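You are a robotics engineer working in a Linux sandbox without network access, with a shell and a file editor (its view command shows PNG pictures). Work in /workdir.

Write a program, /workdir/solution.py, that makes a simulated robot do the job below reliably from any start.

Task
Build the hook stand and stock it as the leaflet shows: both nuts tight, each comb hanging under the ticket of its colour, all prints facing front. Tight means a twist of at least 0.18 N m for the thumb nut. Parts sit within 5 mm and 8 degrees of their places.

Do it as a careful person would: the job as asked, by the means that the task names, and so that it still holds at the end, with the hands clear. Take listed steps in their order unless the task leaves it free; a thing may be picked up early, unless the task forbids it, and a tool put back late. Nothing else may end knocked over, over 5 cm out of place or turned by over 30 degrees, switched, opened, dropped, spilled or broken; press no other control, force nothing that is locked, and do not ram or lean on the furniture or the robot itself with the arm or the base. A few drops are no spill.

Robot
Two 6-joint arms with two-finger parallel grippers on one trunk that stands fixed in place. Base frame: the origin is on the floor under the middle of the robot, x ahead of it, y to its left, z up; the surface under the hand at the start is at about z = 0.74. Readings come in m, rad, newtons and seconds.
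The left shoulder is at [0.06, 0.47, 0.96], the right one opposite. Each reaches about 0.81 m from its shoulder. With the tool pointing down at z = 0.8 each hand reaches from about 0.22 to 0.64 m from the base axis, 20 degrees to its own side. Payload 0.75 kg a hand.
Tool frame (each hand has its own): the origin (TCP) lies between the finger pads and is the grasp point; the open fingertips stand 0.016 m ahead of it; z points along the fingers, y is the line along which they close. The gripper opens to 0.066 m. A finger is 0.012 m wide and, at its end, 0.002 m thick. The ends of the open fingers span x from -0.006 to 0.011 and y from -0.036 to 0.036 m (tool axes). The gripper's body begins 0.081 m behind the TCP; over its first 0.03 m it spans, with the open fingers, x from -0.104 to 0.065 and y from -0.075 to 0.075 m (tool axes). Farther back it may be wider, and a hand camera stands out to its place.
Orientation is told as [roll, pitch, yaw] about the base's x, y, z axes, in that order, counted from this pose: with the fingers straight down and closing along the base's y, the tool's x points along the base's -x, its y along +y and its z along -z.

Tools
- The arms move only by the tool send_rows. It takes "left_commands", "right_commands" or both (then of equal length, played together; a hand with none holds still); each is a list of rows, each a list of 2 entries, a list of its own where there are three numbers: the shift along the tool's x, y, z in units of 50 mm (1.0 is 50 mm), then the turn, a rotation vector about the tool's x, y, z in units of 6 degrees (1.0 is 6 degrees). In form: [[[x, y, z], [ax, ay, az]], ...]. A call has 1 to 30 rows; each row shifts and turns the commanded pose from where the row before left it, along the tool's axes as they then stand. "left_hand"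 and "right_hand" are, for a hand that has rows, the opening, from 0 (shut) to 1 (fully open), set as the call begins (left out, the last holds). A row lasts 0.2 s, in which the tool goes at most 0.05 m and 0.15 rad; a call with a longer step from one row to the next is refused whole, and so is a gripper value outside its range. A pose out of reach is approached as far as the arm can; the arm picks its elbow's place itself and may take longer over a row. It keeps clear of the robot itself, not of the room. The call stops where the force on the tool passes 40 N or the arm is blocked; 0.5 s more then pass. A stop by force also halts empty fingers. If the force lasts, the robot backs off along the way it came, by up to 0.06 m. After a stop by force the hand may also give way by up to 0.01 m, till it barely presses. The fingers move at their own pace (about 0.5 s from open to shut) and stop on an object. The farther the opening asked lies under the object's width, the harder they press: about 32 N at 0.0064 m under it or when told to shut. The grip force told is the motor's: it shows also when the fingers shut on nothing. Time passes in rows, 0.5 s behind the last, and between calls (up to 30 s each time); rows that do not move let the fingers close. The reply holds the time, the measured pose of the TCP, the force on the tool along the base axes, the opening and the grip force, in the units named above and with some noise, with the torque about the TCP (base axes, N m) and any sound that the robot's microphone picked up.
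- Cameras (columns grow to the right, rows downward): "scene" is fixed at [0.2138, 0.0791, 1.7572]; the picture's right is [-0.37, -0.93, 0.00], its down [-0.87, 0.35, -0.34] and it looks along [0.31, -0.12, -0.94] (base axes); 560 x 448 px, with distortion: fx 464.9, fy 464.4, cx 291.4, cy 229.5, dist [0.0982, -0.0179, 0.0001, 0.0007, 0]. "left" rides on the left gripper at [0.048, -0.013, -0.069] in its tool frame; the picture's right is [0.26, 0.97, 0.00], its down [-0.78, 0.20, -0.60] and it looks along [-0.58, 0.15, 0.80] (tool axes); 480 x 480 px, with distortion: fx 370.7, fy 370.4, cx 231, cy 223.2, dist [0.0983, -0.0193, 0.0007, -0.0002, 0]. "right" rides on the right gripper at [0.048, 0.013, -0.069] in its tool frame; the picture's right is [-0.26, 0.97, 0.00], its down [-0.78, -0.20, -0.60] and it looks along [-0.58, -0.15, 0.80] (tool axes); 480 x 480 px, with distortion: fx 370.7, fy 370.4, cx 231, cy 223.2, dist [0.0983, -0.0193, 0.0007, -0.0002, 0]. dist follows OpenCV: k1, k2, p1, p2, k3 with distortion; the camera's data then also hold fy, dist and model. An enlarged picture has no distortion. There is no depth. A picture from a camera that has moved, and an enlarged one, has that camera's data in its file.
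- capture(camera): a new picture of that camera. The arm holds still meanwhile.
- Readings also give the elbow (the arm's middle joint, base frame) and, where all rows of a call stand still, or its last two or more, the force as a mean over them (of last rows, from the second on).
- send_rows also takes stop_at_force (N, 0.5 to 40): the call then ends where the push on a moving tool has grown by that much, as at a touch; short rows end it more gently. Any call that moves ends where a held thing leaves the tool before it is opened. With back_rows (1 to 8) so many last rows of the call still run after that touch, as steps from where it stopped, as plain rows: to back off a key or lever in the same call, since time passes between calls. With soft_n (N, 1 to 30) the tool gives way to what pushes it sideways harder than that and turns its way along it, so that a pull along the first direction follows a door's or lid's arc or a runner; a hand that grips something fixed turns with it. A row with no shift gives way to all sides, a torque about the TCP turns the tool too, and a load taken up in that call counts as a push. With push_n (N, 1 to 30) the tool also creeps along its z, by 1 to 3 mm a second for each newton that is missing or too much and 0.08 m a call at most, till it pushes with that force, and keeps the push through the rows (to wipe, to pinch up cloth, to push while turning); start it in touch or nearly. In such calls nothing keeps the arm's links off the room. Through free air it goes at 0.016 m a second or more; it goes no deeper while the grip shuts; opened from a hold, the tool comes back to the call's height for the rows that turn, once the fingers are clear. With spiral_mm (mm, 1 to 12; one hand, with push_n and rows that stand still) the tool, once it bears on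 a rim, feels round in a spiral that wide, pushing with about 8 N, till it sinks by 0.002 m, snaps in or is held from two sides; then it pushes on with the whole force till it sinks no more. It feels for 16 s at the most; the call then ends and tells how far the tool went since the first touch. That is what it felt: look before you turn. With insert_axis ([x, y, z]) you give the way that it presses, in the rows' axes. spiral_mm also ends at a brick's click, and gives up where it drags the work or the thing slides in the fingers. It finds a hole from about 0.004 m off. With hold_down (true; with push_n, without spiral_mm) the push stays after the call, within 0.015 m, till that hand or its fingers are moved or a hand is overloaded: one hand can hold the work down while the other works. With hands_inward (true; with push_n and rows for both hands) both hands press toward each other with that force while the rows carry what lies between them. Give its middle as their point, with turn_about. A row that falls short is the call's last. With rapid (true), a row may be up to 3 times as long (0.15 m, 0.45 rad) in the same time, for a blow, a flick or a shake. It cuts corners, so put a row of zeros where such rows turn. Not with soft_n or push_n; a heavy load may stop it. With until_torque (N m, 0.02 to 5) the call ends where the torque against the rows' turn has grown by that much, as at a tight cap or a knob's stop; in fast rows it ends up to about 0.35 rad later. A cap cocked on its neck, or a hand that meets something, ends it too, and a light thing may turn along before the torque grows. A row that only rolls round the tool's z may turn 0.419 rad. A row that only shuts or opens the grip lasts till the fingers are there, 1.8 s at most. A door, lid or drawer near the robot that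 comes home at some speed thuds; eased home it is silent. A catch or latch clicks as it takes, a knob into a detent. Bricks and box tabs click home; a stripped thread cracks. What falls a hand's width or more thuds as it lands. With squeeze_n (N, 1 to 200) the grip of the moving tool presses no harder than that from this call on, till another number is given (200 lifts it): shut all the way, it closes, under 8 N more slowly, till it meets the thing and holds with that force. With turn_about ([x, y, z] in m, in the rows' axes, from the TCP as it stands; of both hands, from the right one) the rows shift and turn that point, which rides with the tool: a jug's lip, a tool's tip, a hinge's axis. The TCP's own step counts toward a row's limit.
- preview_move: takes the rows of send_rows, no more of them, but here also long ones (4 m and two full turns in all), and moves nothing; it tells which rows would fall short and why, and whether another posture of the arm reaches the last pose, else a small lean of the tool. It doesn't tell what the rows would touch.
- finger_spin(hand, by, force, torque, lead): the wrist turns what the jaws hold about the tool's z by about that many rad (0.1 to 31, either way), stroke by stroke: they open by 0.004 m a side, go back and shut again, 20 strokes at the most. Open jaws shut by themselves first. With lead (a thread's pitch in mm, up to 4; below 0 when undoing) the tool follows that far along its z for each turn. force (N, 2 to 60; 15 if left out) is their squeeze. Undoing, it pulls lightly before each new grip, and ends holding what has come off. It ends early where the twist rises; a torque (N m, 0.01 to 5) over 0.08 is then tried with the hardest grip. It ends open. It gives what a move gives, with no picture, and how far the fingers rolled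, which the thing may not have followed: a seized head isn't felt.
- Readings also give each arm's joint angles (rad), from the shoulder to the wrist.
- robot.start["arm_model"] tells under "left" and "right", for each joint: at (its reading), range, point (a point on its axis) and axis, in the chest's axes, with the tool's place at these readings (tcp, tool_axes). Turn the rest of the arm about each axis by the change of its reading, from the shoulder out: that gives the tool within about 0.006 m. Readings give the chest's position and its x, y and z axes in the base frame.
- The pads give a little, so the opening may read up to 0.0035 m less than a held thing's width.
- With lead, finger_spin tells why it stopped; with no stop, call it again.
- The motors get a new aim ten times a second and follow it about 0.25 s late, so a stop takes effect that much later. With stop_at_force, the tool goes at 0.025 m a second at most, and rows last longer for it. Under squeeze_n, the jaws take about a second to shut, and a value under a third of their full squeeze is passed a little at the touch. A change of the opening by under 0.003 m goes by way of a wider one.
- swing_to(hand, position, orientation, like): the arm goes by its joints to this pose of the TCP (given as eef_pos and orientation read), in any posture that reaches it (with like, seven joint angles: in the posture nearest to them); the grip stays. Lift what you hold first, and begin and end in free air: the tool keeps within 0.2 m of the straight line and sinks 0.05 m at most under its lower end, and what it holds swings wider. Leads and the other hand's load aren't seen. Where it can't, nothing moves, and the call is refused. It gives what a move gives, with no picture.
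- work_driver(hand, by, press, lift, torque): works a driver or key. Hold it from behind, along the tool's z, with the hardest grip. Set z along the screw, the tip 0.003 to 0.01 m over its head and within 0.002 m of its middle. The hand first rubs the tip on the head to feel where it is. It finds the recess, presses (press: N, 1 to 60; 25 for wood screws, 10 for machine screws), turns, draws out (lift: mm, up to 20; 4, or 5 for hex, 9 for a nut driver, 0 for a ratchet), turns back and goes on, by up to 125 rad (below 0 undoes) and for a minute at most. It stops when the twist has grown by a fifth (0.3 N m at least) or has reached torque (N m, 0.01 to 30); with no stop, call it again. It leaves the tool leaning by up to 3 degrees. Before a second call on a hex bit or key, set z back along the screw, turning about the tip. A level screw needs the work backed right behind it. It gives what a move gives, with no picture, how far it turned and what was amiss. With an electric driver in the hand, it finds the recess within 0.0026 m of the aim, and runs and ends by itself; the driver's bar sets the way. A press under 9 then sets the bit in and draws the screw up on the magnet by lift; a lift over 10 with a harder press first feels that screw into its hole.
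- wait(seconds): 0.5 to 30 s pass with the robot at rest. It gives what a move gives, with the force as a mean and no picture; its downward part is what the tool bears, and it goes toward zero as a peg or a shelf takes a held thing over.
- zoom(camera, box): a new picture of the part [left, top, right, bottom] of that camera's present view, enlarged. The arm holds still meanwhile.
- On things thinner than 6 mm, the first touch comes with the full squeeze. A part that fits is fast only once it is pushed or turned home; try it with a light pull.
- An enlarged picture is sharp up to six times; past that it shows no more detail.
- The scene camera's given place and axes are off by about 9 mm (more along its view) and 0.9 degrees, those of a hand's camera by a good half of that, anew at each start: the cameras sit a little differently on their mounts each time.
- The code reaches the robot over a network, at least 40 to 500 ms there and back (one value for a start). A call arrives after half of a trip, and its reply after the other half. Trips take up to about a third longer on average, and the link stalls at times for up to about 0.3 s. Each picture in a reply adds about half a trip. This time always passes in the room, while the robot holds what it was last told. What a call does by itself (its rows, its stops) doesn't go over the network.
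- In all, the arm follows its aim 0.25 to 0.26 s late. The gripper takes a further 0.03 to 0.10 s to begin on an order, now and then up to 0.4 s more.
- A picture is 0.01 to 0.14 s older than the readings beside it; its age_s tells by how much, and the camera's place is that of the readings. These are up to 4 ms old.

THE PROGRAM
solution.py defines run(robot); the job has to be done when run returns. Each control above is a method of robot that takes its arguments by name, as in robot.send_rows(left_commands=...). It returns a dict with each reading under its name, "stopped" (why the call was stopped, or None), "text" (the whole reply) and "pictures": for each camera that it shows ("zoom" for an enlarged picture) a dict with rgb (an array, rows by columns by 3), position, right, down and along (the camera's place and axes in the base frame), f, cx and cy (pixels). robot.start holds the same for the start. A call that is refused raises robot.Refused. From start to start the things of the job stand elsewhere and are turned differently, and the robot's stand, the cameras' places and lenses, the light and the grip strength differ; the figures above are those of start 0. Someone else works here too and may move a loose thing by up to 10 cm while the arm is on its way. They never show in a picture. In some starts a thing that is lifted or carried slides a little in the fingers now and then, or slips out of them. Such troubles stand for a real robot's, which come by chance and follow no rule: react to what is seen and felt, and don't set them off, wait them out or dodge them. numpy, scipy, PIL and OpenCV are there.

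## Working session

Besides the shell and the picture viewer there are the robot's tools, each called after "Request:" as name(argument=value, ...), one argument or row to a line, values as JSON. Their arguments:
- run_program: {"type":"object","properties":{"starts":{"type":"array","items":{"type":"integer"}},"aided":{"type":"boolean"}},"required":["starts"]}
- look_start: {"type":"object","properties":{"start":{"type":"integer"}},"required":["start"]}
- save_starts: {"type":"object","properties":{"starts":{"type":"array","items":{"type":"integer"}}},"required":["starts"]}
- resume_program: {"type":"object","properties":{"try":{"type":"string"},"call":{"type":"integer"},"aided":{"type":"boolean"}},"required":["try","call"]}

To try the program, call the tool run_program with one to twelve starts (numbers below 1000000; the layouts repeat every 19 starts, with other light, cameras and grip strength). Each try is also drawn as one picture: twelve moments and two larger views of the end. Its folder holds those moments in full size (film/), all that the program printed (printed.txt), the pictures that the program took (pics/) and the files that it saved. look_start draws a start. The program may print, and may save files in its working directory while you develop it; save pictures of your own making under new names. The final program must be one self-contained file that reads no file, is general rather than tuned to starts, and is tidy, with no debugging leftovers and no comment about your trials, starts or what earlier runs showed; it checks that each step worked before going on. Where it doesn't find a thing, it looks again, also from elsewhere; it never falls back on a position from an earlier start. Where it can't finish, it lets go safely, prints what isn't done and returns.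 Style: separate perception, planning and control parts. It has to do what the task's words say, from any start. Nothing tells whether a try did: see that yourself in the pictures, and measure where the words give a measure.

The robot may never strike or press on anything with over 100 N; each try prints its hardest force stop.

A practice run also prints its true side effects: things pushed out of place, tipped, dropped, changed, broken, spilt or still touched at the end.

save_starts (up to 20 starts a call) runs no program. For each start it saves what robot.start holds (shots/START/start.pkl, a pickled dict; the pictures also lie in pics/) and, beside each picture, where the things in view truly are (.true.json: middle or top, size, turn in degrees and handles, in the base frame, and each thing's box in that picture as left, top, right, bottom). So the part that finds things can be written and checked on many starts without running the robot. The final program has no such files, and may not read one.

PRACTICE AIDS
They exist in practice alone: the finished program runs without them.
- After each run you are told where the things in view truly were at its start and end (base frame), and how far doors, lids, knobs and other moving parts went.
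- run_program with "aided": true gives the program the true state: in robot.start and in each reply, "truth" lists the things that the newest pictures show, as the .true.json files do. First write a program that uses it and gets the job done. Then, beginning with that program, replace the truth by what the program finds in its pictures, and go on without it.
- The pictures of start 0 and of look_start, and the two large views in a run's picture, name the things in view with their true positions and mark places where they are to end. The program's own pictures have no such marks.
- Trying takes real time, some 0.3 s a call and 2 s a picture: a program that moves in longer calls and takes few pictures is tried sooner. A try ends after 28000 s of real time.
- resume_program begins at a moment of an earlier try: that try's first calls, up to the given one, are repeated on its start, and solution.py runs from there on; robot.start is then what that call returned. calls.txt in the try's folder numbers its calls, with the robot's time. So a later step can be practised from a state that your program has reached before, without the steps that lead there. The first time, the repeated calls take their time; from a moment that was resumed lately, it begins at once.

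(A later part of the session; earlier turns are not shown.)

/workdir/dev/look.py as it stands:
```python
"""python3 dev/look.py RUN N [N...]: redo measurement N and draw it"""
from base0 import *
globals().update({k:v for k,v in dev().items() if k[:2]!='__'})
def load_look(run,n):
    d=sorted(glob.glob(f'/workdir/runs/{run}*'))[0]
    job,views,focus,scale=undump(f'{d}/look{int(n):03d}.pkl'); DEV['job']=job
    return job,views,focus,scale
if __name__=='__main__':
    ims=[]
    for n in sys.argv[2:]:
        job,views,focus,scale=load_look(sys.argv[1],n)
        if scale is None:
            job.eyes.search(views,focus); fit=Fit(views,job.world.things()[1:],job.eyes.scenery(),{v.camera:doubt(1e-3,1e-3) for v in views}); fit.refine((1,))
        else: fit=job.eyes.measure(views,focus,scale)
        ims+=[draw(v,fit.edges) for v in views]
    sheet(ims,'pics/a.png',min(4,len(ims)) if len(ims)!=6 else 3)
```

```bash
cd /workdir; cat src/b_parts.py
```

```text
# ======================================================================================
# The kit and the grippers, in millimetres. A part's x points to the stand's back, z up.
# ======================================================================================

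TABLE_HEIGHT = 0.74
ROOM_GREY = np.array([150.0, 148.0, 138.0])
BLUE, STEEL, WHITE, CHROME = (62, 108, 160), (200, 203, 200), (195, 198, 194), (155, 155, 150)
HOLDER, MAT, WOOD, BOARD = (78, 80, 80), (100, 106, 108), (205, 190, 150), (250, 228, 180)
YELLOW, RED, BLACK, PAPER = (235, 205, 40), (160, 40, 36), (46, 46, 43), (235, 232, 220)
COLOURS = {"green": (25, 125, 65), "pink": (215, 105, 150), "orange": (225, 120, 45), "purple": (115, 65, 170)}
PALETTE = (BLUE, YELLOW, RED, *COLOURS.values())

PLATE_TOP, SOCKET_TOP, GROOVE_TOP, SLOT_TOP = 14.0, 44.0, 31.6, 23.9
POST_X, POST_Y, SLOT_X = 42.8, 150.0, -61.2
POST_LENGTH, STUD_TOP, BAR_HEIGHT = 135.0, 166.0, 20.0
NUT_HEIGHT, PITCH, THREAD_TURNS = 16.3, 1.0, 6.2
SEATS = dict(zip(COLOURS, (102.0, 34.0, -34.0, -102.0)))
RIBS = (-120, -84, -52, -16, 16, 52, 84, 120)
HOOK_FLOOR, HOOK_TOP, HOOK_LEG = 2.0, 13.1, 26.9
WIRE_Z, WIRE_BEND, WIRE_TIP = -18.8, -70.0, (-83.5, 0.0, -14.3)
CARD_HEIGHT, HOLE_LOW, HOLE_TOP = 110.0, 81.0, 92.0
COMB_X = -50.0
SIGN_LEAN = 17 * DEG  # keeps the gripper's body off the combs while the sign goes in
MAT_TOP, RAIL_X, RAIL_TOP = 6.0, -0.3, 46.1

# Places in the kit's frame, which lies on the table between the two mats.
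TABLE_FRONT, TABLE_END, MAT_X, MATS_Y = -165, -500, (-110, 214.2), ((200.3, 405), (-414.7, -210.4))
UPRIGHT_HOLDERS = ((185, 245), (185, 305))
TICKET_HOLDERS = ((-5, 240), (75, 240), (-5, 310), (75, 310))
COMB_HOLDERS = ((179.8, -335), (99.8, -255), (179.8, -255), (99.8, -335))
HOOK_HOLDERS = (-233, -285, -337, -389)
PANEL_HOLDER, SIGN_HOLDER = (50, 380), (-85, 275)


def base_shape():
    plate = Solid([(x * (72.5 - cut), y * (170 - cut), z) for x in (-1, 1) for y in (-1, 1)
                   for cut, z in ((0.6, 2.5), (0, 3.1), (0, PLATE_TOP - 1.2), (1.2, PLATE_TOP))], BLUE)
    solids = [plate, box(span(58), span(155), (0, 2.5), BLACK, edges=False)]
    for y in (POST_Y, -POST_Y):
        solids += pocket((POST_X, y), (10.45, 10.45), 3.8, (PLATE_TOP, SOCKET_TOP), (1.3, 2.4), BLUE)
    solids += pocket((POST_X, 0), (2.05, 135.7), 3.8, (PLATE_TOP, GROOVE_TOP), (1.2, 2.4), BLUE, ends=False)
    return Shape(solids + pocket((SLOT_X, 0), (2.4, 60.5), 3.9, (PLATE_TOP, SLOT_TOP), (1.4, 2.2), BLUE))


def bar_shape():
    ribs = [prism([(y - 1.5, 20), (y + 1.5, 20), (y + 1.5, 21.2), (y + 0.4, 23), (y - 0.4, 23), (y - 1.5, 21.2)],
                  0, span(9), STEEL) for y in RIBS]
    holes = [(circle(4.4, (0, y, BAR_HEIGHT))[::-1], UP, (30, 45, 60)) for y in (POST_Y, -POST_Y)]
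    return Shape([box(span(9.9), span(164), (0, BAR_HEIGHT), BLUE)] + ribs, holes)


def nut_shape():
    angles = (np.arange(8) + 0.5) * np.pi / 4
    grip = prism(np.column_stack([np.cos(angles), np.sin(angles)]) * 14.1, 2, (4.3, NUT_HEIGHT), RED, smooth=np.pi)
    return Shape([grip, rod((0, 0, 0), (0, 0, 4.3), 9, RED)],
                 [(circle(3.2, (0, 0, NUT_HEIGHT), 8)[::-1], UP, (50, 25, 22))])


def hook_shape():
    legs = [prism([(side * 13.4, 0), (side * 10.4, 0), (side * 10.4, 3 - drop), (side * 12.4, -drop),
                   (side * 13.4, -drop)], 1, span(14), WHITE) for side, drop in ((-1, HOOK_LEG), (1, 12))]
    bend = WIRE_BEND, 0, WIRE_Z
    wire = [rod((-13.4, 0, WIRE_Z), bend, 1.9, CHROME), rod(bend, WIRE_TIP, 1.9, CHROME)]
    return Shape([box(span(13.4), span(14), (0, HOOK_FLOOR), WHITE)] + legs + wire
                 + pocket((0, 0), (1.9, 10.4), 3.4, (HOOK_FLOOR, HOOK_TOP), (1.25, 2.15), WHITE))


def comb_shape(colour):
    card, knee = span(1.15), HOLE_TOP - 3
    solids = [box(card, span(26), (0, HOLE_LOW), colour), box(card, span(26), (HOLE_TOP, CARD_HEIGHT), colour),
              box((-5, -1.15), span(15), (12, 71), colour, edges=False)]
    for side in (-1, 1):
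        solids.append(box(card, (side * 5.5, side * 26), (HOLE_LOW, knee), colour))
        solids.append(prism([(side * 26, knee), (side * 5.5, knee), (side * 2.5, HOLE_TOP), (side * 26, HOLE_TOP)],
                            0, card, colour))
    return Shape(solids)


def ticket_shape(colour):
    return Shape([box(span(1.4), span(23), (13.7, 41), colour), box(span(1.4), span(10), (0, 13.7), colour)])


def holder(middle, half, wall, top):
    return pocket(middle, half, wall, (MAT_TOP, top), (0.01, 0.01), HOLDER)


def left_mat_shape():
    solids = [box(MAT_X, MATS_Y[0], (0, MAT_TOP), MAT)]
    for middle in UPRIGHT_HOLDERS:
        solids += holder(middle, (11.2, 11.2), 2.8, 26)
    for middle in TICKET_HOLDERS:
        solids += holder(middle, (2.2, 11.2), 2.7, 16.1)
    return Shape(solids + holder(SIGN_HOLDER, (2.4, 61), 2.9, 15.8) + holder(PANEL_HOLDER, (132.2, 1.9), 2.8, 32))


def right_mat_shape():
    solids = [box(MAT_X, MATS_Y[1], (0, MAT_TOP), MAT),
              box(span(9.5, RAIL_X), (-406.6, -215.3), (MAT_TOP, RAIL_TOP - 0.6), HOLDER)]
    for middle in COMB_HOLDERS:
        solids += holder(middle, (1.8, 27.2), 2.7, 21.2)
    return Shape(solids)


def finger_shape(side):
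    """One finger in the tool's axes, with its tip's inner face at y = 0."""
    blade = Solid([(x, side * y, 16) for x in (-1.3, 8.7) for y in (-0.1, 1.3)]
                  + [(x, side * y, -28) for x in (-17.2, 17.4) for y in (4.4, 21.1)], BLACK)
    neck = Solid([(x, side * y, -28) for x in (-17.2, 17.4) for y in (4.4, 21.1)]
                 + [(x, side * y, -40) for x in (-22.5, 27) for y in (5.5, 26)], BLACK, edges=False)
    return Shape([blade, neck, box((-26, 27), (side * 5.5, side * 26), (-70, -40), BLACK, edges=False)])


def hand_shape(side):
    plain = {"colour": BLACK, "edges": False}
    return Shape([box((-21, 20), span(76), (-102, -68), **plain), box((-30, 30), span(42), (-102, -68), **plain),
                  box((-36, 22), span(22), (-135, -80), **plain), box((-108, -36), span(23), (-138, -86), **plain),
                  box(span(33), span(33), (-215, -135), **plain), box((41, 66), span(13, -side * 16), (-94, -69), **plain)])


SHAPES = {
    "base": base_shape(), "bar": bar_shape(), "nut": nut_shape(), "hook": hook_shape(),
    "upright": Shape([box(span(9.95), span(9.95), (0, POST_LENGTH), STEEL),
                      rod((0, 0, POST_LENGTH), (0, 0, STUD_TOP - 1), 2.9, STEEL)]),
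    "panel": Shape([box(span(1.5), span(131), (0, 132), BOARD)]),
    "sign": Shape([box(span(2), span(60), (0, 35.8), YELLOW)]),
    **{f"{name} comb": comb_shape(colour) for name, colour in COLOURS.items()},
    **{f"{name} ticket": ticket_shape(colour) for name, colour in COLOURS.items()},
    "left mat": left_mat_shape(), "right mat": right_mat_shape(),
    "left hand": hand_shape(1), "right hand": hand_shape(-1),
    "first finger": finger_shape(1), "second finger": finger_shape(-1),
    "upper arm": Shape([box((-85, 30), span(35), (-30, 335), BLACK, edges=False)]),
    "forearm": Shape([box(span(30), span(38), (-30, 330), BLACK, edges=False)]),
    "table": Shape([box((TABLE_FRONT, 470), (TABLE_END, 1200), (-30, 0), WOOD, edges=False)]),
    "keep out": Shape([prism([(250, 0), (480, 0), (480, 290), (415, 290)], 1, (-360, 340), PAPER),
                       box((470, 520), span(900), (0, 900), PAPER), box((-200, 470), (535, 900), (0, 110), PAPER),
                       box((-200, 470), (-900, -560), (0, 110), PAPER)]),
    "head room": Shape([box(span(72), span(72), (80, 200), BLACK)]),
    "platform": Shape([box((-300, 180), span(600), (600, 835), BLACK)]),
}

X, Y = np.eye(3)[:2]
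PINCH = np.array([3.2, 0.0, 11.0]) * MM

# Where the fingertips can pinch a part: the point, the line along which they close, the width there, and a cost.
Site = namedtuple("Site", "point axis width cost")
# What the job needs to know of a kind of part: its sites, the points that go in first, how many turns about z
# leave it as it is, and how much it minds being held off its balance.
Kind = namedtuple("Kind", "sites tips turns weight")
KINDS = {
    "base": Kind([Site((POST_X, y, 22), X, 11.7, 0.0) for y in (-115, -60, 0, 60, 115)]
                 + [Site((POST_X, y, 24.5), about_y(lean * DEG) @ X, 15, 1.5) for y in (-115, -60, 60, 115)
                    for lean in (-20, 20)]
                 + [Site((SLOT_X, y, 21), X, 12.6, 0.2) for y in (-45, 0, 45)]
                 + [Site((POST_X, y, z), axis, 28.5, cost) for y in (POST_Y, -POST_Y)
                    for z, axis, cost in ((32, X, 0.0), (40.5, Y, 0.8))],
                 [(0, 170, 0), (0, -170, 0)], 1, 0.0),
    "upright": Kind([Site((0, 0, z), axis, 20, cost) for z, cost in ((122, 0.0), (100, 0.1)) for axis in (X, Y)],
                    [(0, 0, 0)], 4, 1.0),
    "panel": Kind([Site((0, y, 118), X, 3, 0.0) for y in (-50, -25, 0, 25, 50)], [(0, 131, 0), (0, -131, 0)], 1, 1.0),
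    "bar": Kind([Site((0, y, 12), X, 19.8, 0.0) for y in (-34, 0, 34)], [(0, POST_Y, 0), (0, -POST_Y, 0)], 2, 1.5),
    "nut": Kind([Site((0, 0, 11.5), X, 27.5, 0.0)], [(0, 0, 0)], 8, 0.0),
    "hook": Kind([Site((0, 0, -2), X, 26.8, 0.0), Site((0, 0, 9.5), Y, 27.6, 0.1)]
                 + [Site((0, y, -4), X, 26.8, 0.2) for y in (8, -8)], [(0, 14, -12), (0, -14, -12)], 1, 0.1),
    "comb": Kind([Site((0, y, 101), X, 2.3, 0.0) for y in (-15, 15)] + [Site((0, 0, 101), Y, 52, 0.6)],
                 [(0, 0, 86.5)], 1, 0.1),
    "ticket": Kind([Site((0, 0, 31), X, 2.8, 0.0), Site((0, 0, 32), Y, 46, 0.5)], [(0, 10, 0), (0, -10, 0)], 1, 0.0),
    "sign": Kind([Site((0, y, 30), X, 4, abs(y) / 60) for y in range(-44, 45, 8)], [(0, 60, 0), (0, -60, 0)], 1, 0.2),
}
FLAT = ("panel", "comb", "ticket", "sign")


class Part(Frame):
    """A part of the kit. Its place is None while it is held or lost.

    It is seated once it was seen to sit well; a nut, once it was felt to be tight.
    """

    def __init__(self, name):
        super().__init__(name, np.eye(4), None, SHAPES[name])
        self.colour, _, self.kind = name.rpartition(" ")
        self.tips = np.array(KINDS[self.kind].tips) * MM
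        self.turns = [at(yaw=360 * k / KINDS[self.kind].turns) for k in range(KINDS[self.kind].turns)]
        self.place, self.seated = None, False
        self.lies = []
        for T in sorted(self.shape.resting_poses(), key=tilt_of):
            if all((T @ turn)[2, :3] @ known[2, :3] < 0.99 for known in self.lies for turn in self.turns):
                self.lies.append(T)

    @property
    def tight(self):
        return self.kind == "nut" and self.seated


class Missing(Trouble):
    def __init__(self, part):
        super().__init__(f"the {part.name} is not where it should be")
        self.part = part


class Moved(Trouble):
    """A part was found a little way off, so the move has to be planned anew."""


class Place:
    """Where a part can sit. Its way leads from the seat into free air, in the parent's axes.

    The part is caught as long as it is less than depth along that way; play is its room there, against a slot's.
    Where the hand cannot bring a part all the way, rest is the place that it slips into when it is let go.
    """

    def __init__(self, parent, seat, depth=0.0, way=None, colour="", play=1.0, rest=None):
        self.parent, self.seat, self.depth, self.colour, self.play = parent, seat, depth * MM, colour, play
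        self.rest = rest
        self.way = np.array([(0, 0, 0), *(way or [(0, 0, depth + 20)])]) * MM
        self.marks = np.append(0, np.cumsum(np.linalg.norm(np.diff(self.way, axis=0), axis=1)))
        self.length = self.marks[-1]

    def offset(self, distance):
        """The shift from the seat at this distance along the way, in the base's axes."""
        shift = np.array([np.interp(distance, self.marks, axis) for axis in self.way.T])
        return self.parent.world[:3, :3] @ (shift + min(distance, 0) * unit(self.way[1]))

    def pose(self, distance=0.0):
        return shifted(self.parent.world @ self.seat, self.offset(distance))

    def turned(self, seat):
        """The same place for a part that sits in it like this."""
        place = copy.copy(self)
        place.seat = seat
        return place

    def progress(self, part):
        """How far along the way the part's tips are."""
        tip, distances = part.tips.mean(0), np.arange(-0.01, self.length, 0.25 * MM)
        shift = self.parent.world[:3, :3].T @ (apply(part.world, tip) - apply(self.pose(), tip))
        way = np.column_stack([np.interp(distances, self.marks, axis) for axis in self.way.T])
        way += np.minimum(distances, 0)[:, None] * unit(self.way[1])
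        return distances[np.linalg.norm(way - shift, axis=1).argmin()]

    def misfit(self, part):
        """Distance and angle between a part and the seat, in the best of its equal turns."""
        seats = [self.pose() @ turn for turn in part.turns]
        turn, seat = min(((gap_between(seat, part.world)[1], seat) for seat in seats), key=lambda entry: entry[0])
        points = part.tips if part.kind == "comb" else np.vstack([part.tips, part.shape.middle])
        return np.linalg.norm(apply(seat, points) - apply(part.world, points), axis=1).max(), turn

    def holds(self, part, slack=1.0):
        """Whether a part sits here as it should."""
        if part.kind == "nut":
            return part.tight
        shift, turn = self.misfit(part)
        rise = abs(part.world[2, 3] - self.pose()[2, 3])
        return bool(shift < 4.0 * MM * slack and rise < 2.5 * MM * slack and turn < 6 * DEG * slack)


class World:
    """The table with the kit on it, as far as it is known."""
    NAMES = ["base", "upright", "upright", "panel", "bar", "nut", "nut", "hook", "hook", "hook", "hook",
             *(f"{colour} {kind}" for kind in ("comb", "ticket") for colour in COLOURS), "sign"]
    STEPS = ["base", "upright", "panel", "bar", "nut", "hook", "comb", "ticket", "sign"]

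    def __init__(self):
        self.table = Frame("table", pose(UP * TABLE_HEIGHT), None, SHAPES["table"])
        self.mats = [Frame(name, np.eye(4), self.table, SHAPES[name]) for name in ("left mat", "right mat")]
        self.bounds = [Frame("keep out", np.eye(4), self.table, SHAPES["keep out"]),
                       Frame("platform", np.eye(4), None, SHAPES["platform"])]
        self.parts = [Part(name) for name in self.NAMES]
        self.base = self.parts[0]

    def of_kind(self, kind):
        return [part for part in self.parts if part.kind == kind]

    def known(self):
        return [part for part in self.parts if all(link.parent for link in part.chain() if link in self.parts)]

    def things(self):
        """All that has a known place and can be seen."""
        return [self.table] + self.mats + self.known()

    def load(self, carrier):
        return [part for part in self.parts if part.parent is carrier]

    def burden(self, part):
        """The parts that have to come off before this one can be taken out."""
        above = {"upright": "bar", "panel": "bar", "bar": "nut"}.get(part.kind) if part.parent is self.base else None
        return self.load(part) + [other for other in self.of_kind(above) if self.on_stand(other)]

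    def on_stand(self, part):
        return self.base in part.chain()[1:]

    def ground(self, point):
        """The height of the table, mat or base plate under a point."""
        x, y, _ = apply(inv(self.table.world), point) / MM
        height = MAT_TOP * any(MAT_X[0] < x < MAT_X[1] and low < y < high for low, high in MATS_Y)
        if self.base.parent and (np.abs(apply(inv(self.base.world), point)) < self.base.shape.high)[:2].all():
            height = PLATE_TOP
        return TABLE_HEIGHT + height * MM

    def put(self, part, place, T=None):
        """Notes a part's place. On the stand, its axes are those of its equal turns that face the front."""
        part.parent, part.place, part.seated = place.parent, place, False
        part.world = place.pose() if T is None else T
        if place.parent is not self.table:
            part.local = min((part.local @ turn for turn in part.turns), key=lambda local: abs(yaw_of(local)))

    def spot(self, T):
        """The place of a part that lies loose in this pose."""
        return Place(self.table, inv(self.table.world) @ T)

    def lay(self, part, T):
        self.put(part, self.spot(T))

    @staticmethod
    def settle(part):
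        """A part that is seen within a hair of its seat's height rests on that seat."""
        if part.place and part.place.depth:
            rise = part.local[2, 3] - part.place.seat[2, 3]
            part.local = shifted(part.local, -UP * rise * (abs(rise) < 2 * MM))

    def lose(self, part):
        """Notes that a part's place is unknown; only the base keeps its load."""
        for other in self.load(part) if part is not self.base else ():
            self.lose(other)
        part.parent, part.place, part.seated = None, None, False

    def holders(self, kind):
        """The places in which parts of this kind come."""
        seats, depth = {
            "upright": ([at(*spot, MAT_TOP) for spot in UPRIGHT_HOLDERS], 20),
            "panel": ([at(*PANEL_HOLDER, MAT_TOP, 90)], 26),
            "hook": ([at(RAIL_X, y, RAIL_TOP) for y in HOOK_HOLDERS], 27),
            "comb": ([at(*spot, MAT_TOP) @ pose(rotation=about_y(-1.5 * DEG)) for spot in COMB_HOLDERS], 15.2),
            "ticket": ([at(*spot, MAT_TOP) for spot in TICKET_HOLDERS], 10.1),
            "sign": ([at(*SIGN_HOLDER, MAT_TOP)], 9.8),
        }.get(kind, ([], 0))
        return [Place(self.table, seat, depth) for seat in seats]

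    def targets(self, kind):
        """The places of this kind on the stand, from left to right; None where what carries them is missing."""
        base = self.base
        if kind == "sign":
            slot = Place(base, at(SLOT_X, 0, PLATE_TOP), SLOT_TOP - PLATE_TOP)
            leaning = at(SLOT_X + 0.2, 0, PLATE_TOP + 4) @ pose(rotation=about_y(-SIGN_LEAN))
            return [Place(base, leaning, 6.4, [(0, 0, 12), (-12, 0, 34)], rest=slot)]
        if kind in ("upright", "panel", "bar"):
            return {
                "upright": [Place(base, at(POST_X, y, PLATE_TOP), SOCKET_TOP - PLATE_TOP) for y in (POST_Y, -POST_Y)],
                "panel": [Place(base, at(POST_X, 0, PLATE_TOP), GROOVE_TOP - PLATE_TOP, [(0, 0, 38), (-36, 0, 42)])],
                "bar": [Place(base, at(POST_X, 0, PLATE_TOP + POST_LENGTH), STUD_TOP - POST_LENGTH)],
            }[kind]
        carrier = {"nut": "upright", "hook": "bar", "comb": "hook", "ticket": "hook"}[kind]
        carriers = [place and self.sitting(place, carrier) for place in self.targets(carrier)]
        if kind == "nut":
            seat, depth = at(0, 0, POST_LENGTH + BAR_HEIGHT), STUD_TOP - POST_LENGTH - BAR_HEIGHT
            return [upright and Place(upright, seat, depth) for upright in carriers]
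        if kind == "hook":
            way = [(0, 0, 16), (-2, 0, 24), (-2, 0, 45)]
            return [carriers[0] and Place(carriers[0], at(0, y, BAR_HEIGHT), 12, way) for y in SEATS.values()]
        if kind == "ticket":
            return [hook and Place(hook, at(0, 0, HOOK_FLOOR), HOOK_TOP - HOOK_FLOOR, colour=colour)
                    for hook, colour in zip(carriers, COLOURS)]
        seat, tip, rise = at(COMB_X, 0, WIRE_Z + 1.9 - HOLE_TOP), WIRE_TIP[0] - COMB_X, WIRE_TIP[2] - WIRE_Z
        way = [(-3, 0, 3.4), (WIRE_BEND - COMB_X, 0, 3.4), (tip, 0, 3.4 + rise), (tip - 22, 0, 3.4 + rise)]
        return [hook and Place(hook, seat, 4.6 - tip, way, colour, 2.2) for hook, colour in zip(carriers, COLOURS)]

    def finished(self, base_pose):
        """A world like this one in which the stand is complete."""
        world = World()
        world.table.local = self.table.local
        world.lay(world.base, base_pose)
        for kind in self.STEPS[1:]:
            for part, place in zip(world.of_kind(kind), world.targets(kind)):
                world.put(part, place)
        return world

    def sitting(self, place, kind):
        """The part of this kind that was put into a place, if any."""
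        for part in self.of_kind(kind):
            if part.place and part.place.depth and part.parent is place.parent:
                if gap_between(part.place.seat, place.seat)[0] < 10 * MM:
                    return part
        return None

    def home(self, place, kind):
        """The part that fills a place as it should, if any."""
        part = self.sitting(place, kind)
        return part if part and part.seated and part.colour == place.colour else None

    def vacancies(self, kind):
        """The holders and places on the stand in which no part of this kind sits."""
        places = self.holders(kind) + (self.targets(kind) if self.base.parent and kind != "base" else [])
        return [place for place in places if place and not self.sitting(place, kind)]
```

```bash
cd /workdir; ls shots | head -60 | tr '\n' ' '; echo; cat dev/t_mk.py; cat dev/t_h3.py; cat dev/dry.py; ls /tmp/dry
```

```text
0 1 10 11 12 13 14 15 16 17 18 2 3 4 5 6 7 8 9 
from look import *
g['say']=lambda *a:None
for run in (3,15,16):
    job,views,t,_=load_look(f'029_start{run}',900); w,e,P=job.world,job.eyes,job.planner
    p=[h for h in w.of_kind('hook') if not (h.place and h.place.depth)][0]
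    print(run,e.search(views[3:],p),brief(p.world),brief(inv(w.table.world)@p.world),p.world[:3,:3].round(2).tolist())
    job.__dict__.update(looked=True,loaded_slides=0,doubted=set(),uncalibrated=[])
    for q in w.parts: q.seated=False
    for q in w.parts:
        if not q.parent: print('lost',q.name)
    for a in job.arms: a.robot=None; a.joints=P.parking(a); a.place_frames()
    e.robot=None; dump(f'/tmp/dry/f{run}@0.pkl',job)
for T in p.lies: print(T[2,:3],T[2,3]*1e3)
from look import *
import time
g['say']=lambda *a:None
job=undump(sys.argv[1]); DEV['job']=job; w=job.world; P=job.planner
p=[h for h in w.of_kind('hook') if not (h.place and h.place.depth)][0]; print(brief(p.world),'reserved',len(P.reserved))
ob=P.obstacles(p); src=p.place.turned(p.local); G=P.grasps(p); print('source',P.source(p,ob) is not None,len(G.poses),[round(Blocks([(p.shape,src.pose(s*MM),0)]).clearance(ob)*1e3,1) for s in (0,8,14,20)])
def feas(arm,pl,picking):
    e=P.efforts(arm,p,pl); return {i:round(e[i]+c,1) for i in np.nonzero(np.isfinite(e))[0] if (c:=P.room(arm,p,pl,G.poses[i],G.widths[i],ob,picking)[0])<np.inf}, int(np.isfinite(e).sum())
def name(i): g_=G.poses[i]; s=apply(g_,PINCH)*1e3; return f"{'X' if abs(g_[0,1])>.9 else 'Y'}{s[1]:+.0f}:{np.degrees(np.arctan2(-(g_[1,2] if abs(g_[0,1])>.9 else g_[0,2]),-g_[2,2])):.0f}{'a' if g_[0,1]+g_[1,1]>0 else 'b'}"
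def show(tag,pl,picking):
  for arm in job.arms:
    f,n=feas(arm,pl,picking)
    if n: print(tag,arm.side,n,' '.join(f"{name(i)}={c}" for i,c in f.items() if name(i)[0]=='X' and (picking or abs(int(name(i).split(':')[1][:-1]))>=30)))
show('pick',src,True)
for pl in w.vacancies('hook'): show(f'place {pl.pose()[1,3]:.2f}',pl,False)
sp=P.spots(p,ob); print(len(sp),sorted({tuple(np.round(s.seat[:2,3]*1e3).astype(int)) for s in sp}))
"""Dry run: real planner and job, ideal arms, no vision after the survey.  dry.py N|STATEFILE [fault seed]"""
from base0 import *
import time, traceback, os
dev(); from base0 import *
g['say']=lambda *a: LOG.append(" ".join(map(str,a)))
LOG=[]
arg=sys.argv[1]; seed=int(sys.argv[2]) if len(sys.argv)>2 else None
rng=np.random.default_rng(seed)
W={}
def send(self, rows, width=None, **o):
    DEV['calls']+=1
    self.joints=self.command-self.lead-self.lag; self.joints=self.command-self.lead-self.lag; self.reply=dict(self.reply); self.reply['stopped']=None
    if width is not None: self.width=max(min(width,.066), W.get(self.side,0)-.0009 if width==0 else 0)
    if o.get('until_torque') in (0.1,0.28) and (o['until_torque']>.2 or rng.random()<.08): self.reply['stopped']='torque grew'; self.place_frames(); self.forget_command(); raise Trouble('torque')
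    if seed is not None and self.held and rng.random()<.002: self.width=0.0; LOG.append('FAULT slip'); W['drop']=self.held
    self.place_frames()
def steer(aims):
    for a,T in aims.items(): a.joints=a.command=a.calibration.joints_for(T); a.sense=np.zeros(6); a.lag=np.zeros(6); a.place_frames()
    return True
g['steer']=steer
if not arg.endswith('.pkl'):
    j=Job(Hybrid(arg)); DEV['job']=j; Arm.send=send; j.survey()
    0 and print(arg,[(p.name,(apply(inv(j.world.table.world),p.world[:3,3])*1e3).round().tolist()) for p in j.world.known() if not p.place.depth],'doubted',[p.name for p in j.doubted])
else:
    j=undump(arg,None); DEV['job']=j; j.mishaps=Trouble,; Arm.send=send
    for p in j.world.parts: p.tips=np.array(KINDS[p.kind].tips)*MM
    for a in j.arms: a.forget_command()
grip=Hands.grip
def grip2(self,m): W[m.arm.side]=m.width; return grip(self,m)
Hands.grip=grip2
class F:
    def __init__(s,focus): s.seen={p:.8 for p in focus}
    def spread(s,*a): return np.zeros(6)
DEV['fit']=F([])
def follow_base(self,least):
    if seed is not None and self.world.load(self.world.base) and rng.random()<.15:
        b=self.world.base; d=np.array([rng.uniform(0,.09),rng.uniform(-.02,.02),0,0,0,rng.normal()*.1]); self.world.lay(b,twisted(j.planner.base_goal(),d)); LOG.append('FAULT base moved')
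    return True
Eyes.follow_base=follow_base
def sight(self,views,part,carrier=None,or_at=None):
    if W.get('drop') is part: return False
    return not (seed is not None and rng.random()<.01)
def locate(self,views,part):
    W.pop('drop',None); w=self.world; w.lose(part)
    vac=w.vacancies(part.kind)
    if part.kind in FLAT or part.kind=='upright': w.put(part,vac[0])
    else: sp=j.planner.spots(part,j.planner.obstacles(part)); w.put(part,sp[rng.integers(len(sp))])
    return .9
Eyes.capture=lambda s,a=None:None; Eyes.zooms=lambda s,*a:[]; Eyes.measure=lambda s,v,focus=(),scale=1:F(focus); Eyes.sight=sight
Eyes.calibrate=lambda *a:True; Eyes.absent=lambda s,v,p: seed is not None and rng.random()<.1; Eyes.locate=locate
NAME=os.path.basename(arg).split('.')[0].replace('dry_','').split('@')[0]; os.makedirs('/tmp/dry',exist_ok=True)
adv=Job.advance; K=[0]
def advance(self):
    if not arg.endswith('.pkl') or arg.endswith('@0.pkl'):
        for a in self.arms: a.robot=None
        self.eyes.robot=None; dump(f'/tmp/dry/{NAME}@{K[0]}.pkl',self); LOG.append(f'STEP {K[0]}'); K[0]+=1
    return adv(self)
Job.advance=advance
t=time.time(); DEV['row']=2 if seed is None else 99
try: j.work(); j.leave()
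except Halt: pass
except Exception as e: print('FAILED',repr(e),[f'{f.name}:{f.lineno}' for f in traceback.extract_tb(e.__traceback__) if f.name not in ('_','<lambda>')][-4:])
open(f'/tmp/dry/{NAME}_{seed}.txt','w').write("\n".join(LOG))
print(NAME,'steps',K[0],'calls',DEV['calls'],f'{time.time()-t:.0f}s',' '.join((l.split()[1][:3] if l.split()[2] in('left','right') else l.split()[2][:3])+l.split(' cost ')[0].split()[-1][0].upper()+l.split(' cost ')[1][:3] if l.startswith('CARRY') else l[:5] for l in LOG if l.startswith(('CARRY','SLIDE','TROUB','FAULT'))))
029_start16@0.pkl
029_start16@1.pkl
029_start16@10.pkl
029_start16@11.pkl
029_start16@12.pkl
029_start16@13.pkl
029_start16@14.pkl
029_start16@15.pkl
029_start16@16.pkl
029_start16@17.pkl
029_start16@18.pkl
029_start16@19.pkl
029_start16@2.pkl
029_start16@3.pkl
029_start16@4.pkl
029_start16@5.pkl
029_start16@6.pkl
029_start16@7.pkl
029_start16@8.pkl
029_start16@9.pkl
029_start16_None.txt
030_start20@0.pkl
030_start20@1.pkl
030_start20@10.pkl
030_start20@11.pkl
030_start20@12.pkl
030_start20@13.pkl
030_start20@14.pkl
030_start20@15.pkl
030_start20@16.pkl
030_start20@17.pkl
030_start20@18.pkl
030_start20@19.pkl
030_start20@2.pkl
030_start20@20.pkl
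030_start20@21.pkl
030_start20@22.pkl
030_start20@23.pkl
030_start20@24.pkl
030_start20@25.pkl
030_start20@26.pkl
030_start20@27.pkl
030_start20@28.pkl
030_start20@29.pkl
030_start20@3.pkl
030_start20@30.pkl
030_start20@31.pkl
030_start20@32.pkl
030_start20@33.pkl
030_start20@34.pkl
030_start20@4.pkl
030_start20@5.pkl
030_start20@6.pkl
030_start20@7.pkl
030_start20@8.pkl
030_start20@9.pkl
030_start20_None.txt
030_start23@0.pkl
030_start23@1.pkl
030_start23@10.pkl
030_start23@11.pkl
030_start23@12.pkl
030_start23@13.pkl
030_start23@14.pkl
030_start23@15.pkl
030_start23@16.pkl
030_start23@17.pkl
030_start23@18.pkl
030_start23@19.pkl
030_start23@2.pkl
030_start23@20.pkl
030_start23@21.pkl
030_start23@22.pkl
030_start23@23.pkl
030_start23@24.pkl
030_start23@25.pkl
030_start23@26.pkl
030_start23@27.pkl
030_start23@3.pkl
030_start23@4.pkl
030_start23@5.pkl
030_start23@6.pkl
030_start23@7.pkl
030_start23@8.pkl
030_start23@9.pkl
030_start23_None.txt
030_start24@0.pkl
030_start24@1.pkl
030_start24@10.pkl
030_start24@11.pkl
030_start24@12.pkl
030_start24@13.pkl
030_start24@14.pkl
030_start24@15.pkl
030_start24@16.pkl
030_start24@17.pkl
030_start24@18.pkl
030_start24@19.pkl
030_start24@2.pkl
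030_start24@20.pkl
030_start24@21.pkl
030_start24@22.pkl
030_start24@23.pkl
030_start24@24.pkl
030_start24@25.pkl
030_start24@26.pkl
030_start24@3.pkl
030_start24@4.pkl
030_start24@5.pkl
030_start24@6.pkl
030_start24@7.pkl
030_start24@8.pkl
030_start24@9.pkl
030_start24_None.txt
030_start26@0.pkl
030_start26@1.pkl
030_start26@10.pkl
030_start26@11.pkl
030_start26@12.pkl
030_start26@13.pkl
030_start26@14.pkl
030_start26@15.pkl
030_start26@16.pkl
030_start26@17.pkl
030_start26@18.pkl
030_start26@19.pkl
030_start26@2.pkl
030_start26@20.pkl
030_start26@21.pkl
030_start26@22.pkl
030_start26@23.pkl
030_start26@24.pkl
030_start26@25.pkl
030_start26@26.pkl
030_start26@27.pkl
030_start26@28.pkl
030_start26@29.pkl
030_start26@3.pkl
030_start26@30.pkl
030_start26@31.pkl
030_start26@32.pkl
030_start26@33.pkl
030_start26@34.pkl
030_start26@35.pkl
030_start26@36.pkl
030_start26@37.pkl
030_start26@38.pkl
030_start26@4.pkl
030_start26@5.pkl
030_start26@6.pkl
030_start26@7.pkl
030_start26@8.pkl
030_start26@9.pkl
030_start26_1.txt
030_start26_None.txt
030_start27@0.pkl
030_start27@1.pkl
030_start27@10.pkl
030_start27@11.pkl
030_start27@12.pkl
030_start27@13.pkl
030_start27@14.pkl
030_start27@15.pkl
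030_start27@16.pkl
030_start27@17.pkl
030_start27@18.pkl
030_start27@19.pkl
030_start27@2.pkl
030_start27@20.pkl
030_start27@21.pkl
030_start27@22.pkl
030_start27@23.pkl
030_start27@24.pkl
030_start27@25.pkl
030_start27@26.pkl
030_start27@27.pkl
030_start27@28.pkl
030_start27@3.pkl
030_start27@4.pkl
030_start27@5.pkl
030_start27@6.pkl
030_start27@7.pkl
030_start27@8.pkl
030_start27@9.pkl
030_start27_None.txt
030_start29@0.pkl
030_start29@1.pkl
030_start29@10.pkl
030_start29@11.pkl
030_start29@12.pkl
030_start29@13.pkl
030_start29@14.pkl
030_start29@15.pkl
030_start29@16.pkl
030_start29@17.pkl
030_start29@18.pkl
030_start29@19.pkl
030_start29@2.pkl
030_start29@20.pkl
030_start29@21.pkl
030_start29@22.pkl
030_start29@23.pkl
030_start29@24.pkl
030_start29@25.pkl
030_start29@26.pkl
030_start29@27.pkl
030_start29@28.pkl
030_start29@29.pkl
030_start29@3.pkl
030_start29@30.pkl
030_start29@31.pkl
030_start29@4.pkl
030_start29@5.pkl
030_start29@6.pkl
030_start29@7.pkl
030_start29@8.pkl
030_start29@9.pkl
030_start29_None.txt
030_start31@0.pkl
030_start31@1.pkl
030_start31@10.pkl
030_start31@11.pkl
030_start31@12.pkl
030_start31@13.pkl
030_start31@14.pkl
030_start31@15.pkl
030_start31@16.pkl
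030_start31@17.pkl
030_start31@18.pkl
030_start31@19.pkl
030_start31@2.pkl
030_start31@20.pkl
030_start31@21.pkl
030_start31@22.pkl
030_start31@23.pkl
030_start31@24.pkl
030_start31@25.pkl
030_start31@26.pkl
030_start31@27.pkl
030_start31@28.pkl
030_start31@3.pkl
030_start31@4.pkl
030_start31@5.pkl
030_start31@6.pkl
030_start31@7.pkl
030_start31@8.pkl
030_start31@9.pkl
030_start31_None.txt
030_start37@0.pkl
030_start37@1.pkl
030_start37@10.pkl
030_start37@11.pkl
030_start37@12.pkl
030_start37@13.pkl
030_start37@14.pkl
030_start37@15.pkl
030_start37@16.pkl
030_start37@17.pkl
030_start37@18.pkl
030_start37@19.pkl
030_start37@2.pkl
030_start37@20.pkl
030_start37@21.pkl
030_start37@22.pkl
030_start37@23.pkl
030_start37@24.pkl
030_start37@25.pkl
030_start37@26.pkl
030_start37@27.pkl
030_start37@3.pkl
030_start37@4.pkl
030_start37@5.pkl
030_start37@6.pkl
030_start37@7.pkl
030_start37@8.pkl
030_start37@9.pkl
030_start37_None.txt
f15@0.pkl
f15@1.pkl
f15@10.pkl
f15@11.pkl
f15@12.pkl
f15@13.pkl
f15@14.pkl
f15@15.pkl
f15@16.pkl
f15@17.pkl
f15@18.pkl
f15@19.pkl
f15@2.pkl
f15@3.pkl
f15@4.pkl
f15@5.pkl
f15@6.pkl
f15@7.pkl
f15@8.pkl
f15@9.pkl
f15_None.txt
f16@0.pkl
f3@0.pkl
f3@1.pkl
f3@2.pkl
f3@3.pkl
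f3@4.pkl
f3@5.pkl
f3@6.pkl
f3@7.pkl
f3@8.pkl
f3_None.txt
```

```bash
cd /workdir; cat dev/hooks.py; cat exp/go.py
```

```text
# ---------------------------------------------------------------- development only
import pickle, time, io, os, traceback
np.set_printoptions(precision=1, suppress=True, linewidth=220)
U = np.array([1e3, 1e3, 1e3, 57.3, 57.3, 57.3])
DEV = dict(calls=0, looks=0, truth={}, t=0.0, t0=time.time(), job=None, save=True)


class _P(pickle.Pickler):
    def persistent_id(self, o):
        if isinstance(o, type) and globals().get(o.__name__) is o and o.__module__ == Frame.__module__: return ("class", o.__name__)
        if isinstance(o, Shape):
            for k, v in SHAPES.items():
                if v is o: return ("shape", k)
        if isinstance(o, Spy): return ("robot", 0)
        if o is DEV["job"].mishaps: return ("dict", 1)
        if isinstance(o, np.ndarray) and o.ndim == 3 and o.shape[0] > 300 and o.shape[1] > 300 and o.dtype == np.float32:
            return ("image", DEV.setdefault("images", {}).get(id(o)))
        if o is DEV["job"].planner.grasp_sets: return ("dict", 0)


def dump(name, what):
    with open(name, "wb") as f: _P(f).dump(what)


def undump(name, robot=None):
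    class _U(pickle.Unpickler):
        def persistent_load(self, p):
            k, v = p
            if k == "image" and name.startswith("/tmp/dry"): return None
            if k == "image":
                import glob
                files = sorted((f for f in glob.glob(os.path.dirname(name) + "/pics/*.png") if "/000_" not in f), key=lambda f: int(os.path.basename(f).split("_")[0]))
                first = min(int(m.split("_")[0]) for m in [os.path.basename(f) for f in files]) if files else 0
                calls = open(os.path.dirname(name) + "/calls.txt").read().splitlines() if os.path.exists(os.path.dirname(name) + "/calls.txt") else []
                import re
                log = open(os.path.dirname(name) + "/log.txt").read(); c0 = int(re.match(r"\[(\d+)", log).group(1))
                if c0 > 10 and any(l.split()[0] == str(c0) and l.split()[-1] in ("zoom", "capture") for l in calls): files = files[1:]
                f = v and int(v.split("_")[0]) < len(files) and files[int(v.split("_")[0])]
                if not f or not os.path.exists(f): return None
                return cv2.GaussianBlur(cv2.imread(f)[..., ::-1].astype(np.float32), (0, 0), 0.8)
            return {"class": lambda: globals()[v], "shape": lambda: SHAPES[v], "robot": lambda: robot, "dict": dict}[k]()
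    r = _U(open(name, "rb")).load()
    for a in (r[0] if isinstance(r, tuple) else r).arms:
        if "lead" in a.__dict__: del a.__dict__["lead"]; a.sense, a.lag_variance = np.zeros(6), 1e-4
    return r


class Spy:
    Refused = None
    def __init__(self, robot):
        self.robot, self.start, self.Refused = robot, robot.start, robot.Refused
        self.note(robot.start)
    def note(self, r):
        DEV["t"] = r.get("time_s", DEV["t"])
        if r.get("truth"):
            DEV["truth"] = r["truth"]; things = r["truth"]["things"] if isinstance(r["truth"], dict) else r["truth"]
            old = DEV.setdefault("old", [])
            for t in things:
                if "centre" not in t: continue
                same = [o for o in old if o["name"] == t["name"]]
                d = [np.linalg.norm(np.subtract(o["centre"], t["centre"])) for o in same]
                if d and min(d) < 0.0016: continue
                if d and min(d) < 0.02: old.remove(same[int(np.argmin(d))])
                if DEV["calls"] > DEV.get("first", 0): say("  truth", t["name"], np.array(t["centre"]) * 1e3, t.get("yaw"), t.get("tilt"), f"moved {min(d) * 1e3:.0f}" if d else "")
                old.append(t)
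    def __getattr__(self, name):
        def call(**kw):
            r = getattr(self.robot, name)(**kw)
            DEV["calls"] += 1; self.note(r)
            if r.get("pictures"):
                DEV["pics"] = DEV.get("pics", -1) + 1
                DEV["last_pic"] = f"{DEV['pics']:03d}_{next(iter(r['pictures']))}.png"
            if r.get("stopped") and "torque grew" not in r["stopped"]: say("STOPPED", name, r["stopped"])
            for line in r["text"].splitlines():
                if "sound" in line.lower() or "heard" in line.lower() or "microphone" in line.lower(): say("SOUND", line)
            if name in ("finger_spin",) or "push_n" in kw: say(name, {k: v for k, v in kw.items() if "commands" not in k}, "|".join(l for l in r["text"].splitlines() if not l.startswith(("left_", "right_", "chest", "time_s"))))
            return r
        return call


def say(*a):
    print(f"[{DEV['calls']} {DEV['t']:.0f}s {time.time() - DEV['t0']:.0f}r]", *a, flush=True)


def wrap_(cls, name):
    def deco(f):
        old = getattr(cls, name)
        setattr(cls, name, lambda self, *a, **k: f(old, self, *a, **k))
    return deco


def brief(T): return np.r_[T[:3, 3] * 1e3, yaw_of(T) / DEG, tilt_of(T) / DEG]


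@wrap_(Eyes, "take")
def _(old, self, arm, reply):
    v = old(self, arm, reply); v.name = DEV.get("last_pic"); DEV.setdefault("images", {})[id(v.image)] = v.name
    return v


@wrap_(Eyes, "measure")
def _(old, self, views, focus=(), scale=1.0):
    DEV["looks"] += 1; n = DEV["looks"]; t = time.process_time()
    if DEV["save"]: dump(f"look{n:03d}.pkl", (DEV["job"], views, focus, scale))
    frames = [a.hand for a in self.arms] + [p for p in dict.fromkeys([*focus, self.world.base]) if p.parent]
    before = [f.local for f in frames]
    fit = old(self, views, focus, scale); DEV["fit"] = fit
    moves = [f"{f.name} {twist_between(b, f.local) * U}" for f, b in zip(frames, before) if np.abs(b - f.local).max() > 2e-4]
    say(f" look{n} x{scale}", " ".join(f"{getattr(v, 'name', '')[:-4]}:{fit.support(view=v):.2f}/{fit.count(view=v)}" for v in views),
        "|", " ".join(f"{p.name}:{fit.seen[p]:.2f}/{fit.count(p)}" for p in focus), "|", "; ".join(moves), f"{time.process_time() - t:.1f}s")
    return fit


@wrap_(Eyes, "search")
def _(old, self, views, part, *a):
    t = time.process_time(); DEV["looks"] += 1
    if DEV["save"]: dump(f"look{DEV['looks']:03d}.pkl", (DEV["job"], views, part, None))
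    r = old(self, views, part, *a); say(f" search{DEV['looks']}", part.name, round(r, 2), r and brief(part.world), f"{time.process_time() - t:.1f}s"); return r


@wrap_(Hands, "carry")
def _(old, self, m):
    H, P = m.part.world @ m.grasp, m.place.pose() @ m.grasp
    say("CARRY", m.part.name, m.arm.side, f"cost {m.cost:.2f} width {m.width * 1e3:.0f} open {np.array(m.openings) * 1e3} from", brief(m.part.world), "to", brief(m.place.pose()),
        "depth", round(m.place.depth * 1e3), "z", H[:3, 2] * 10, P[:3, 2] * 10, "xz", H[2, 0].round(1), f"strain {m.arm.strain(H):.2f} {m.arm.strain(P):.2f}")
    old(self, m)
    say(" done; misfit", np.array(m.place.misfit(m.part)) * [1e3, 57.3], m.part.seated)


@wrap_(Arm, "step_to")
def _(old, self, T, point=PINCH, *a):
    r = old(self, T, point, *a); p = self.held; place = DEV.get("place")
    extra = f"s {place.progress(p) * 1e3:.1f} off {Hands.offsets(p, place).ravel() * 1e3}" if p and place and p.kind != "base" else ""
    say("   step err", (apply(self.hand.world, point) - apply(T, point)) * 1e3, f"{gap_between(T, self.hand.world)[1] / DEG:.1f}d", "lag", self.lag * 1e3, "F", np.array(self.reply[self.side + "_ft_force"]), extra)
    return r


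@wrap_(Arm, "roll")
def _(old, self, goal, *a, **k):
    j = self.joints[5]; r = old(self, goal, *a, **k); say(f"  roll {j:.2f} -> {self.joints[5]:.2f} of {goal:.2f}", k, r, self.reply[self.side + "_wrist_torque"][2]); return r


@wrap_(Arm, "set_width")
def _(old, self, w, **k):
    old(self, w, **k); say(f"  width {w * 1e3:.1f} -> {self.width * 1e3:.1f} force {self.reply[self.side + '_gripper_force']}")


for _n in ("insert", "set_down"):
    @wrap_(Hands, _n)
    def _(old, self, arm, part, place):
        DEV["place"] = place; return old(self, arm, part, place)


@wrap_(Hands, "watch")
def _(old, self, arm, part, place, *a):
    old(self, arm, part, place, *a)
    say(f"  watch: s {place.progress(part) * 1e3:.1f} off", self.offsets(part, place).ravel() * 1e3, f"turn {place.misfit(part)[1] / DEG:.1f}", "spread", DEV["fit"].spread(part, place.parent, part.tips[0]) * U * 10)


for _n in ("path", "lookout", "route"):
    @wrap_(Planner, _n)
    def _(old, self, *a, _n=_n, **k):
        t = time.process_time(); r = old(self, *a, **k); t = time.process_time() - t
        if _n == "path": say("  path", a[0].side, r and len(r), a[3], f"{t:.1f}s")
        if _n == "lookout": say("  lookout", r is not None and (r @ a[0].camera.local)[:3, 3] * 1e3 - a[2].pose()[:3, 3] * 1e3, f"{t:.1f}s")
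        if _n == "route": say(" route", a[0].name, r and round(r.cost, 2), f"{t:.1f}s")
        return r


def checkpoint(tag=""):
    dump(f"state{DEV['calls']:04d}.pkl", DEV["job"]); say("CHECKPOINT", DEV["calls"], tag)


def begin(robot, state=None):
    spy = Spy(robot)
    if state:
        DEV["job"] = job = undump(state, spy); DEV["calls"] = DEV["first"] = int(state[-8:-4])
        if not hasattr(job, "surveyed"):
            job.__dict__.update(move=None, doubted=set(), in_a_row=0, surveyed=True, uncalibrated=[], inspected=False)
            job.planner.failed = []
            for a in job.arms: a.dock = a.opening = None
            for p in job.world.parts: p.seated = bool(p.place and p.place.depth and p.parent is not job.world.table)
        job.mishaps = Trouble, robot.Refused
        job.__dict__.setdefault("looked", True); job.__dict__.setdefault("loaded_slides", 0)
    else:
        DEV["job"] = job = Job(spy)
    return job


@wrap_(Job, "note")
def _(old, self, m):
    say("TROUBLE", repr(m), [f"{f.name}:{f.lineno}" for f in traceback.extract_tb(m.__traceback__) if f.name not in ("_", "<lambda>")][-4:])
    DEV["troubles"] = DEV.get("troubles", 0) + 1
    old(self, m)
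    if DEV["troubles"] > DEV.get("most", 99) or self.in_a_row >= DEV.get("row", 99): raise Halt()


class Halt(Exception): pass


@wrap_(Eyes, "absent")
def _(old, self, views, part):
    r = old(self, views, part)
    if r: say("  absent", part.name)
    return r


_steer = steer
def steer(aims):
    r = _steer(aims)
    say("   steer", *[f"{a.side[0]} off {twist_between(a.hand.world, T)[[0, 1, 2, 5]] * U[[0, 1, 2, 5]]} F {np.array(a.reply[a.side + '_ft_force'])} w {a.width * 1e3:.0f}" for a, T in aims.items()])
    return r


@wrap_(Hands, "slide")
def _(old, self, moves, way):
    say("SLIDE", brief(way[0]), "to", brief(way[-1]), [(m.arm.side, np.round(apply(m.grasp, PINCH) * 1e3).tolist(), m.grasp[:3, 2].round(1).tolist()) for m in moves])
    old(self, moves, way); say(" slid to", brief(self.world.base.world))


_print = print
def print(*a, **k):
    with open("log.txt", "a") as f: _print(*a, file=f)
    if not str(a[0]).startswith(("[", "Mishap")) or any(w in str(a[1:2]) for w in LOUD): _print(*a, **k)
LOUD = ("SOUND", "TROUBLE")


def verdict(job):
    """true places on the stand, from zooms (aided runs)"""
    w, e, seen, base = job.world, job.eyes, [], None
    if not w.base.parent: return
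    for y in (150, 102, 34, -34, -102, -150):
        for z in (170, 30):
            DEV["truth"] = None; n, DEV["first"] = DEV.get("first", 0), 1e9
            e.zooms(None, [apply(w.base.world, np.array([20 if z > 50 else -50, y, z]) * MM)], 0.1) if z > 50 or y == 34 else 0; DEV["first"] = n
            t = DEV["truth"] or []
            for t in t["things"] if isinstance(t, dict) else t:
                if "centre" in t and not any(o["name"] == t["name"] and np.linalg.norm(np.subtract(o["centre"], t["centre"])) < 0.006 for o in seen): seen.append(t)
    base = next((t for t in seen if t["name"] == "hook stand base"), None)
    if not base: return
    R, rows = about_z(-(base["yaw"] + 90) * DEG), {}
    for t in seen:
        p = R @ (np.subtract(t["centre"], base["centre"]) * 1e3) + [0, 0, 22]
        if t is not base: rows.setdefault(t["name"].split()[-1], []).append((-p[1], f"{t['name'][0] if t['name'].split()[-1] in ('comb', 'ticket') else ''}{p[0]:.0f},{p[1]:.0f},{p[2]:.0f} y{(t['yaw'] - base['yaw'] + 90) % 360 - 90:.0f} t{t['tilt']}"))
    print("TRUE base", base["centre"], base["yaw"], " | ".join(k + ": " + "; ".join(r for _, r in sorted(v)) for k, v in rows.items()))


def run(robot):
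    job = begin(robot, STATE)
    patch(job)
    advance = Job.advance

    def stepping(self):
        if self.surveyed and not self.uncalibrated and not (self.move and self.move.arm.held):
            kind = next(self.open_places(), ['end'])[0]
            if kind == UNTIL and (kind != 'upright' or self.hands.near(self.world.base.world, self.planner.base_goal())): raise Halt()
        if time.time() > DEV.get('stop', 1e99): raise Halt()
        more = advance(self)
        checkpoint()
        return more
    Job.advance = stepping
    try:
        job.work()
        job.leave()
        verdict(job)
    except Halt:
        print('halted at', next(job.open_places(), ['end'])[0], 'call', DEV['calls'])
    except Exception as t:
        print("FAILED", repr(t), [f"{f.name}:{f.lineno}" for f in traceback.extract_tb(t.__traceback__) if f.name not in ("_", "<lambda>")][-5:])
    print("real", round(time.time() - DEV["t0"]), "cpu", round(time.process_time()))
```

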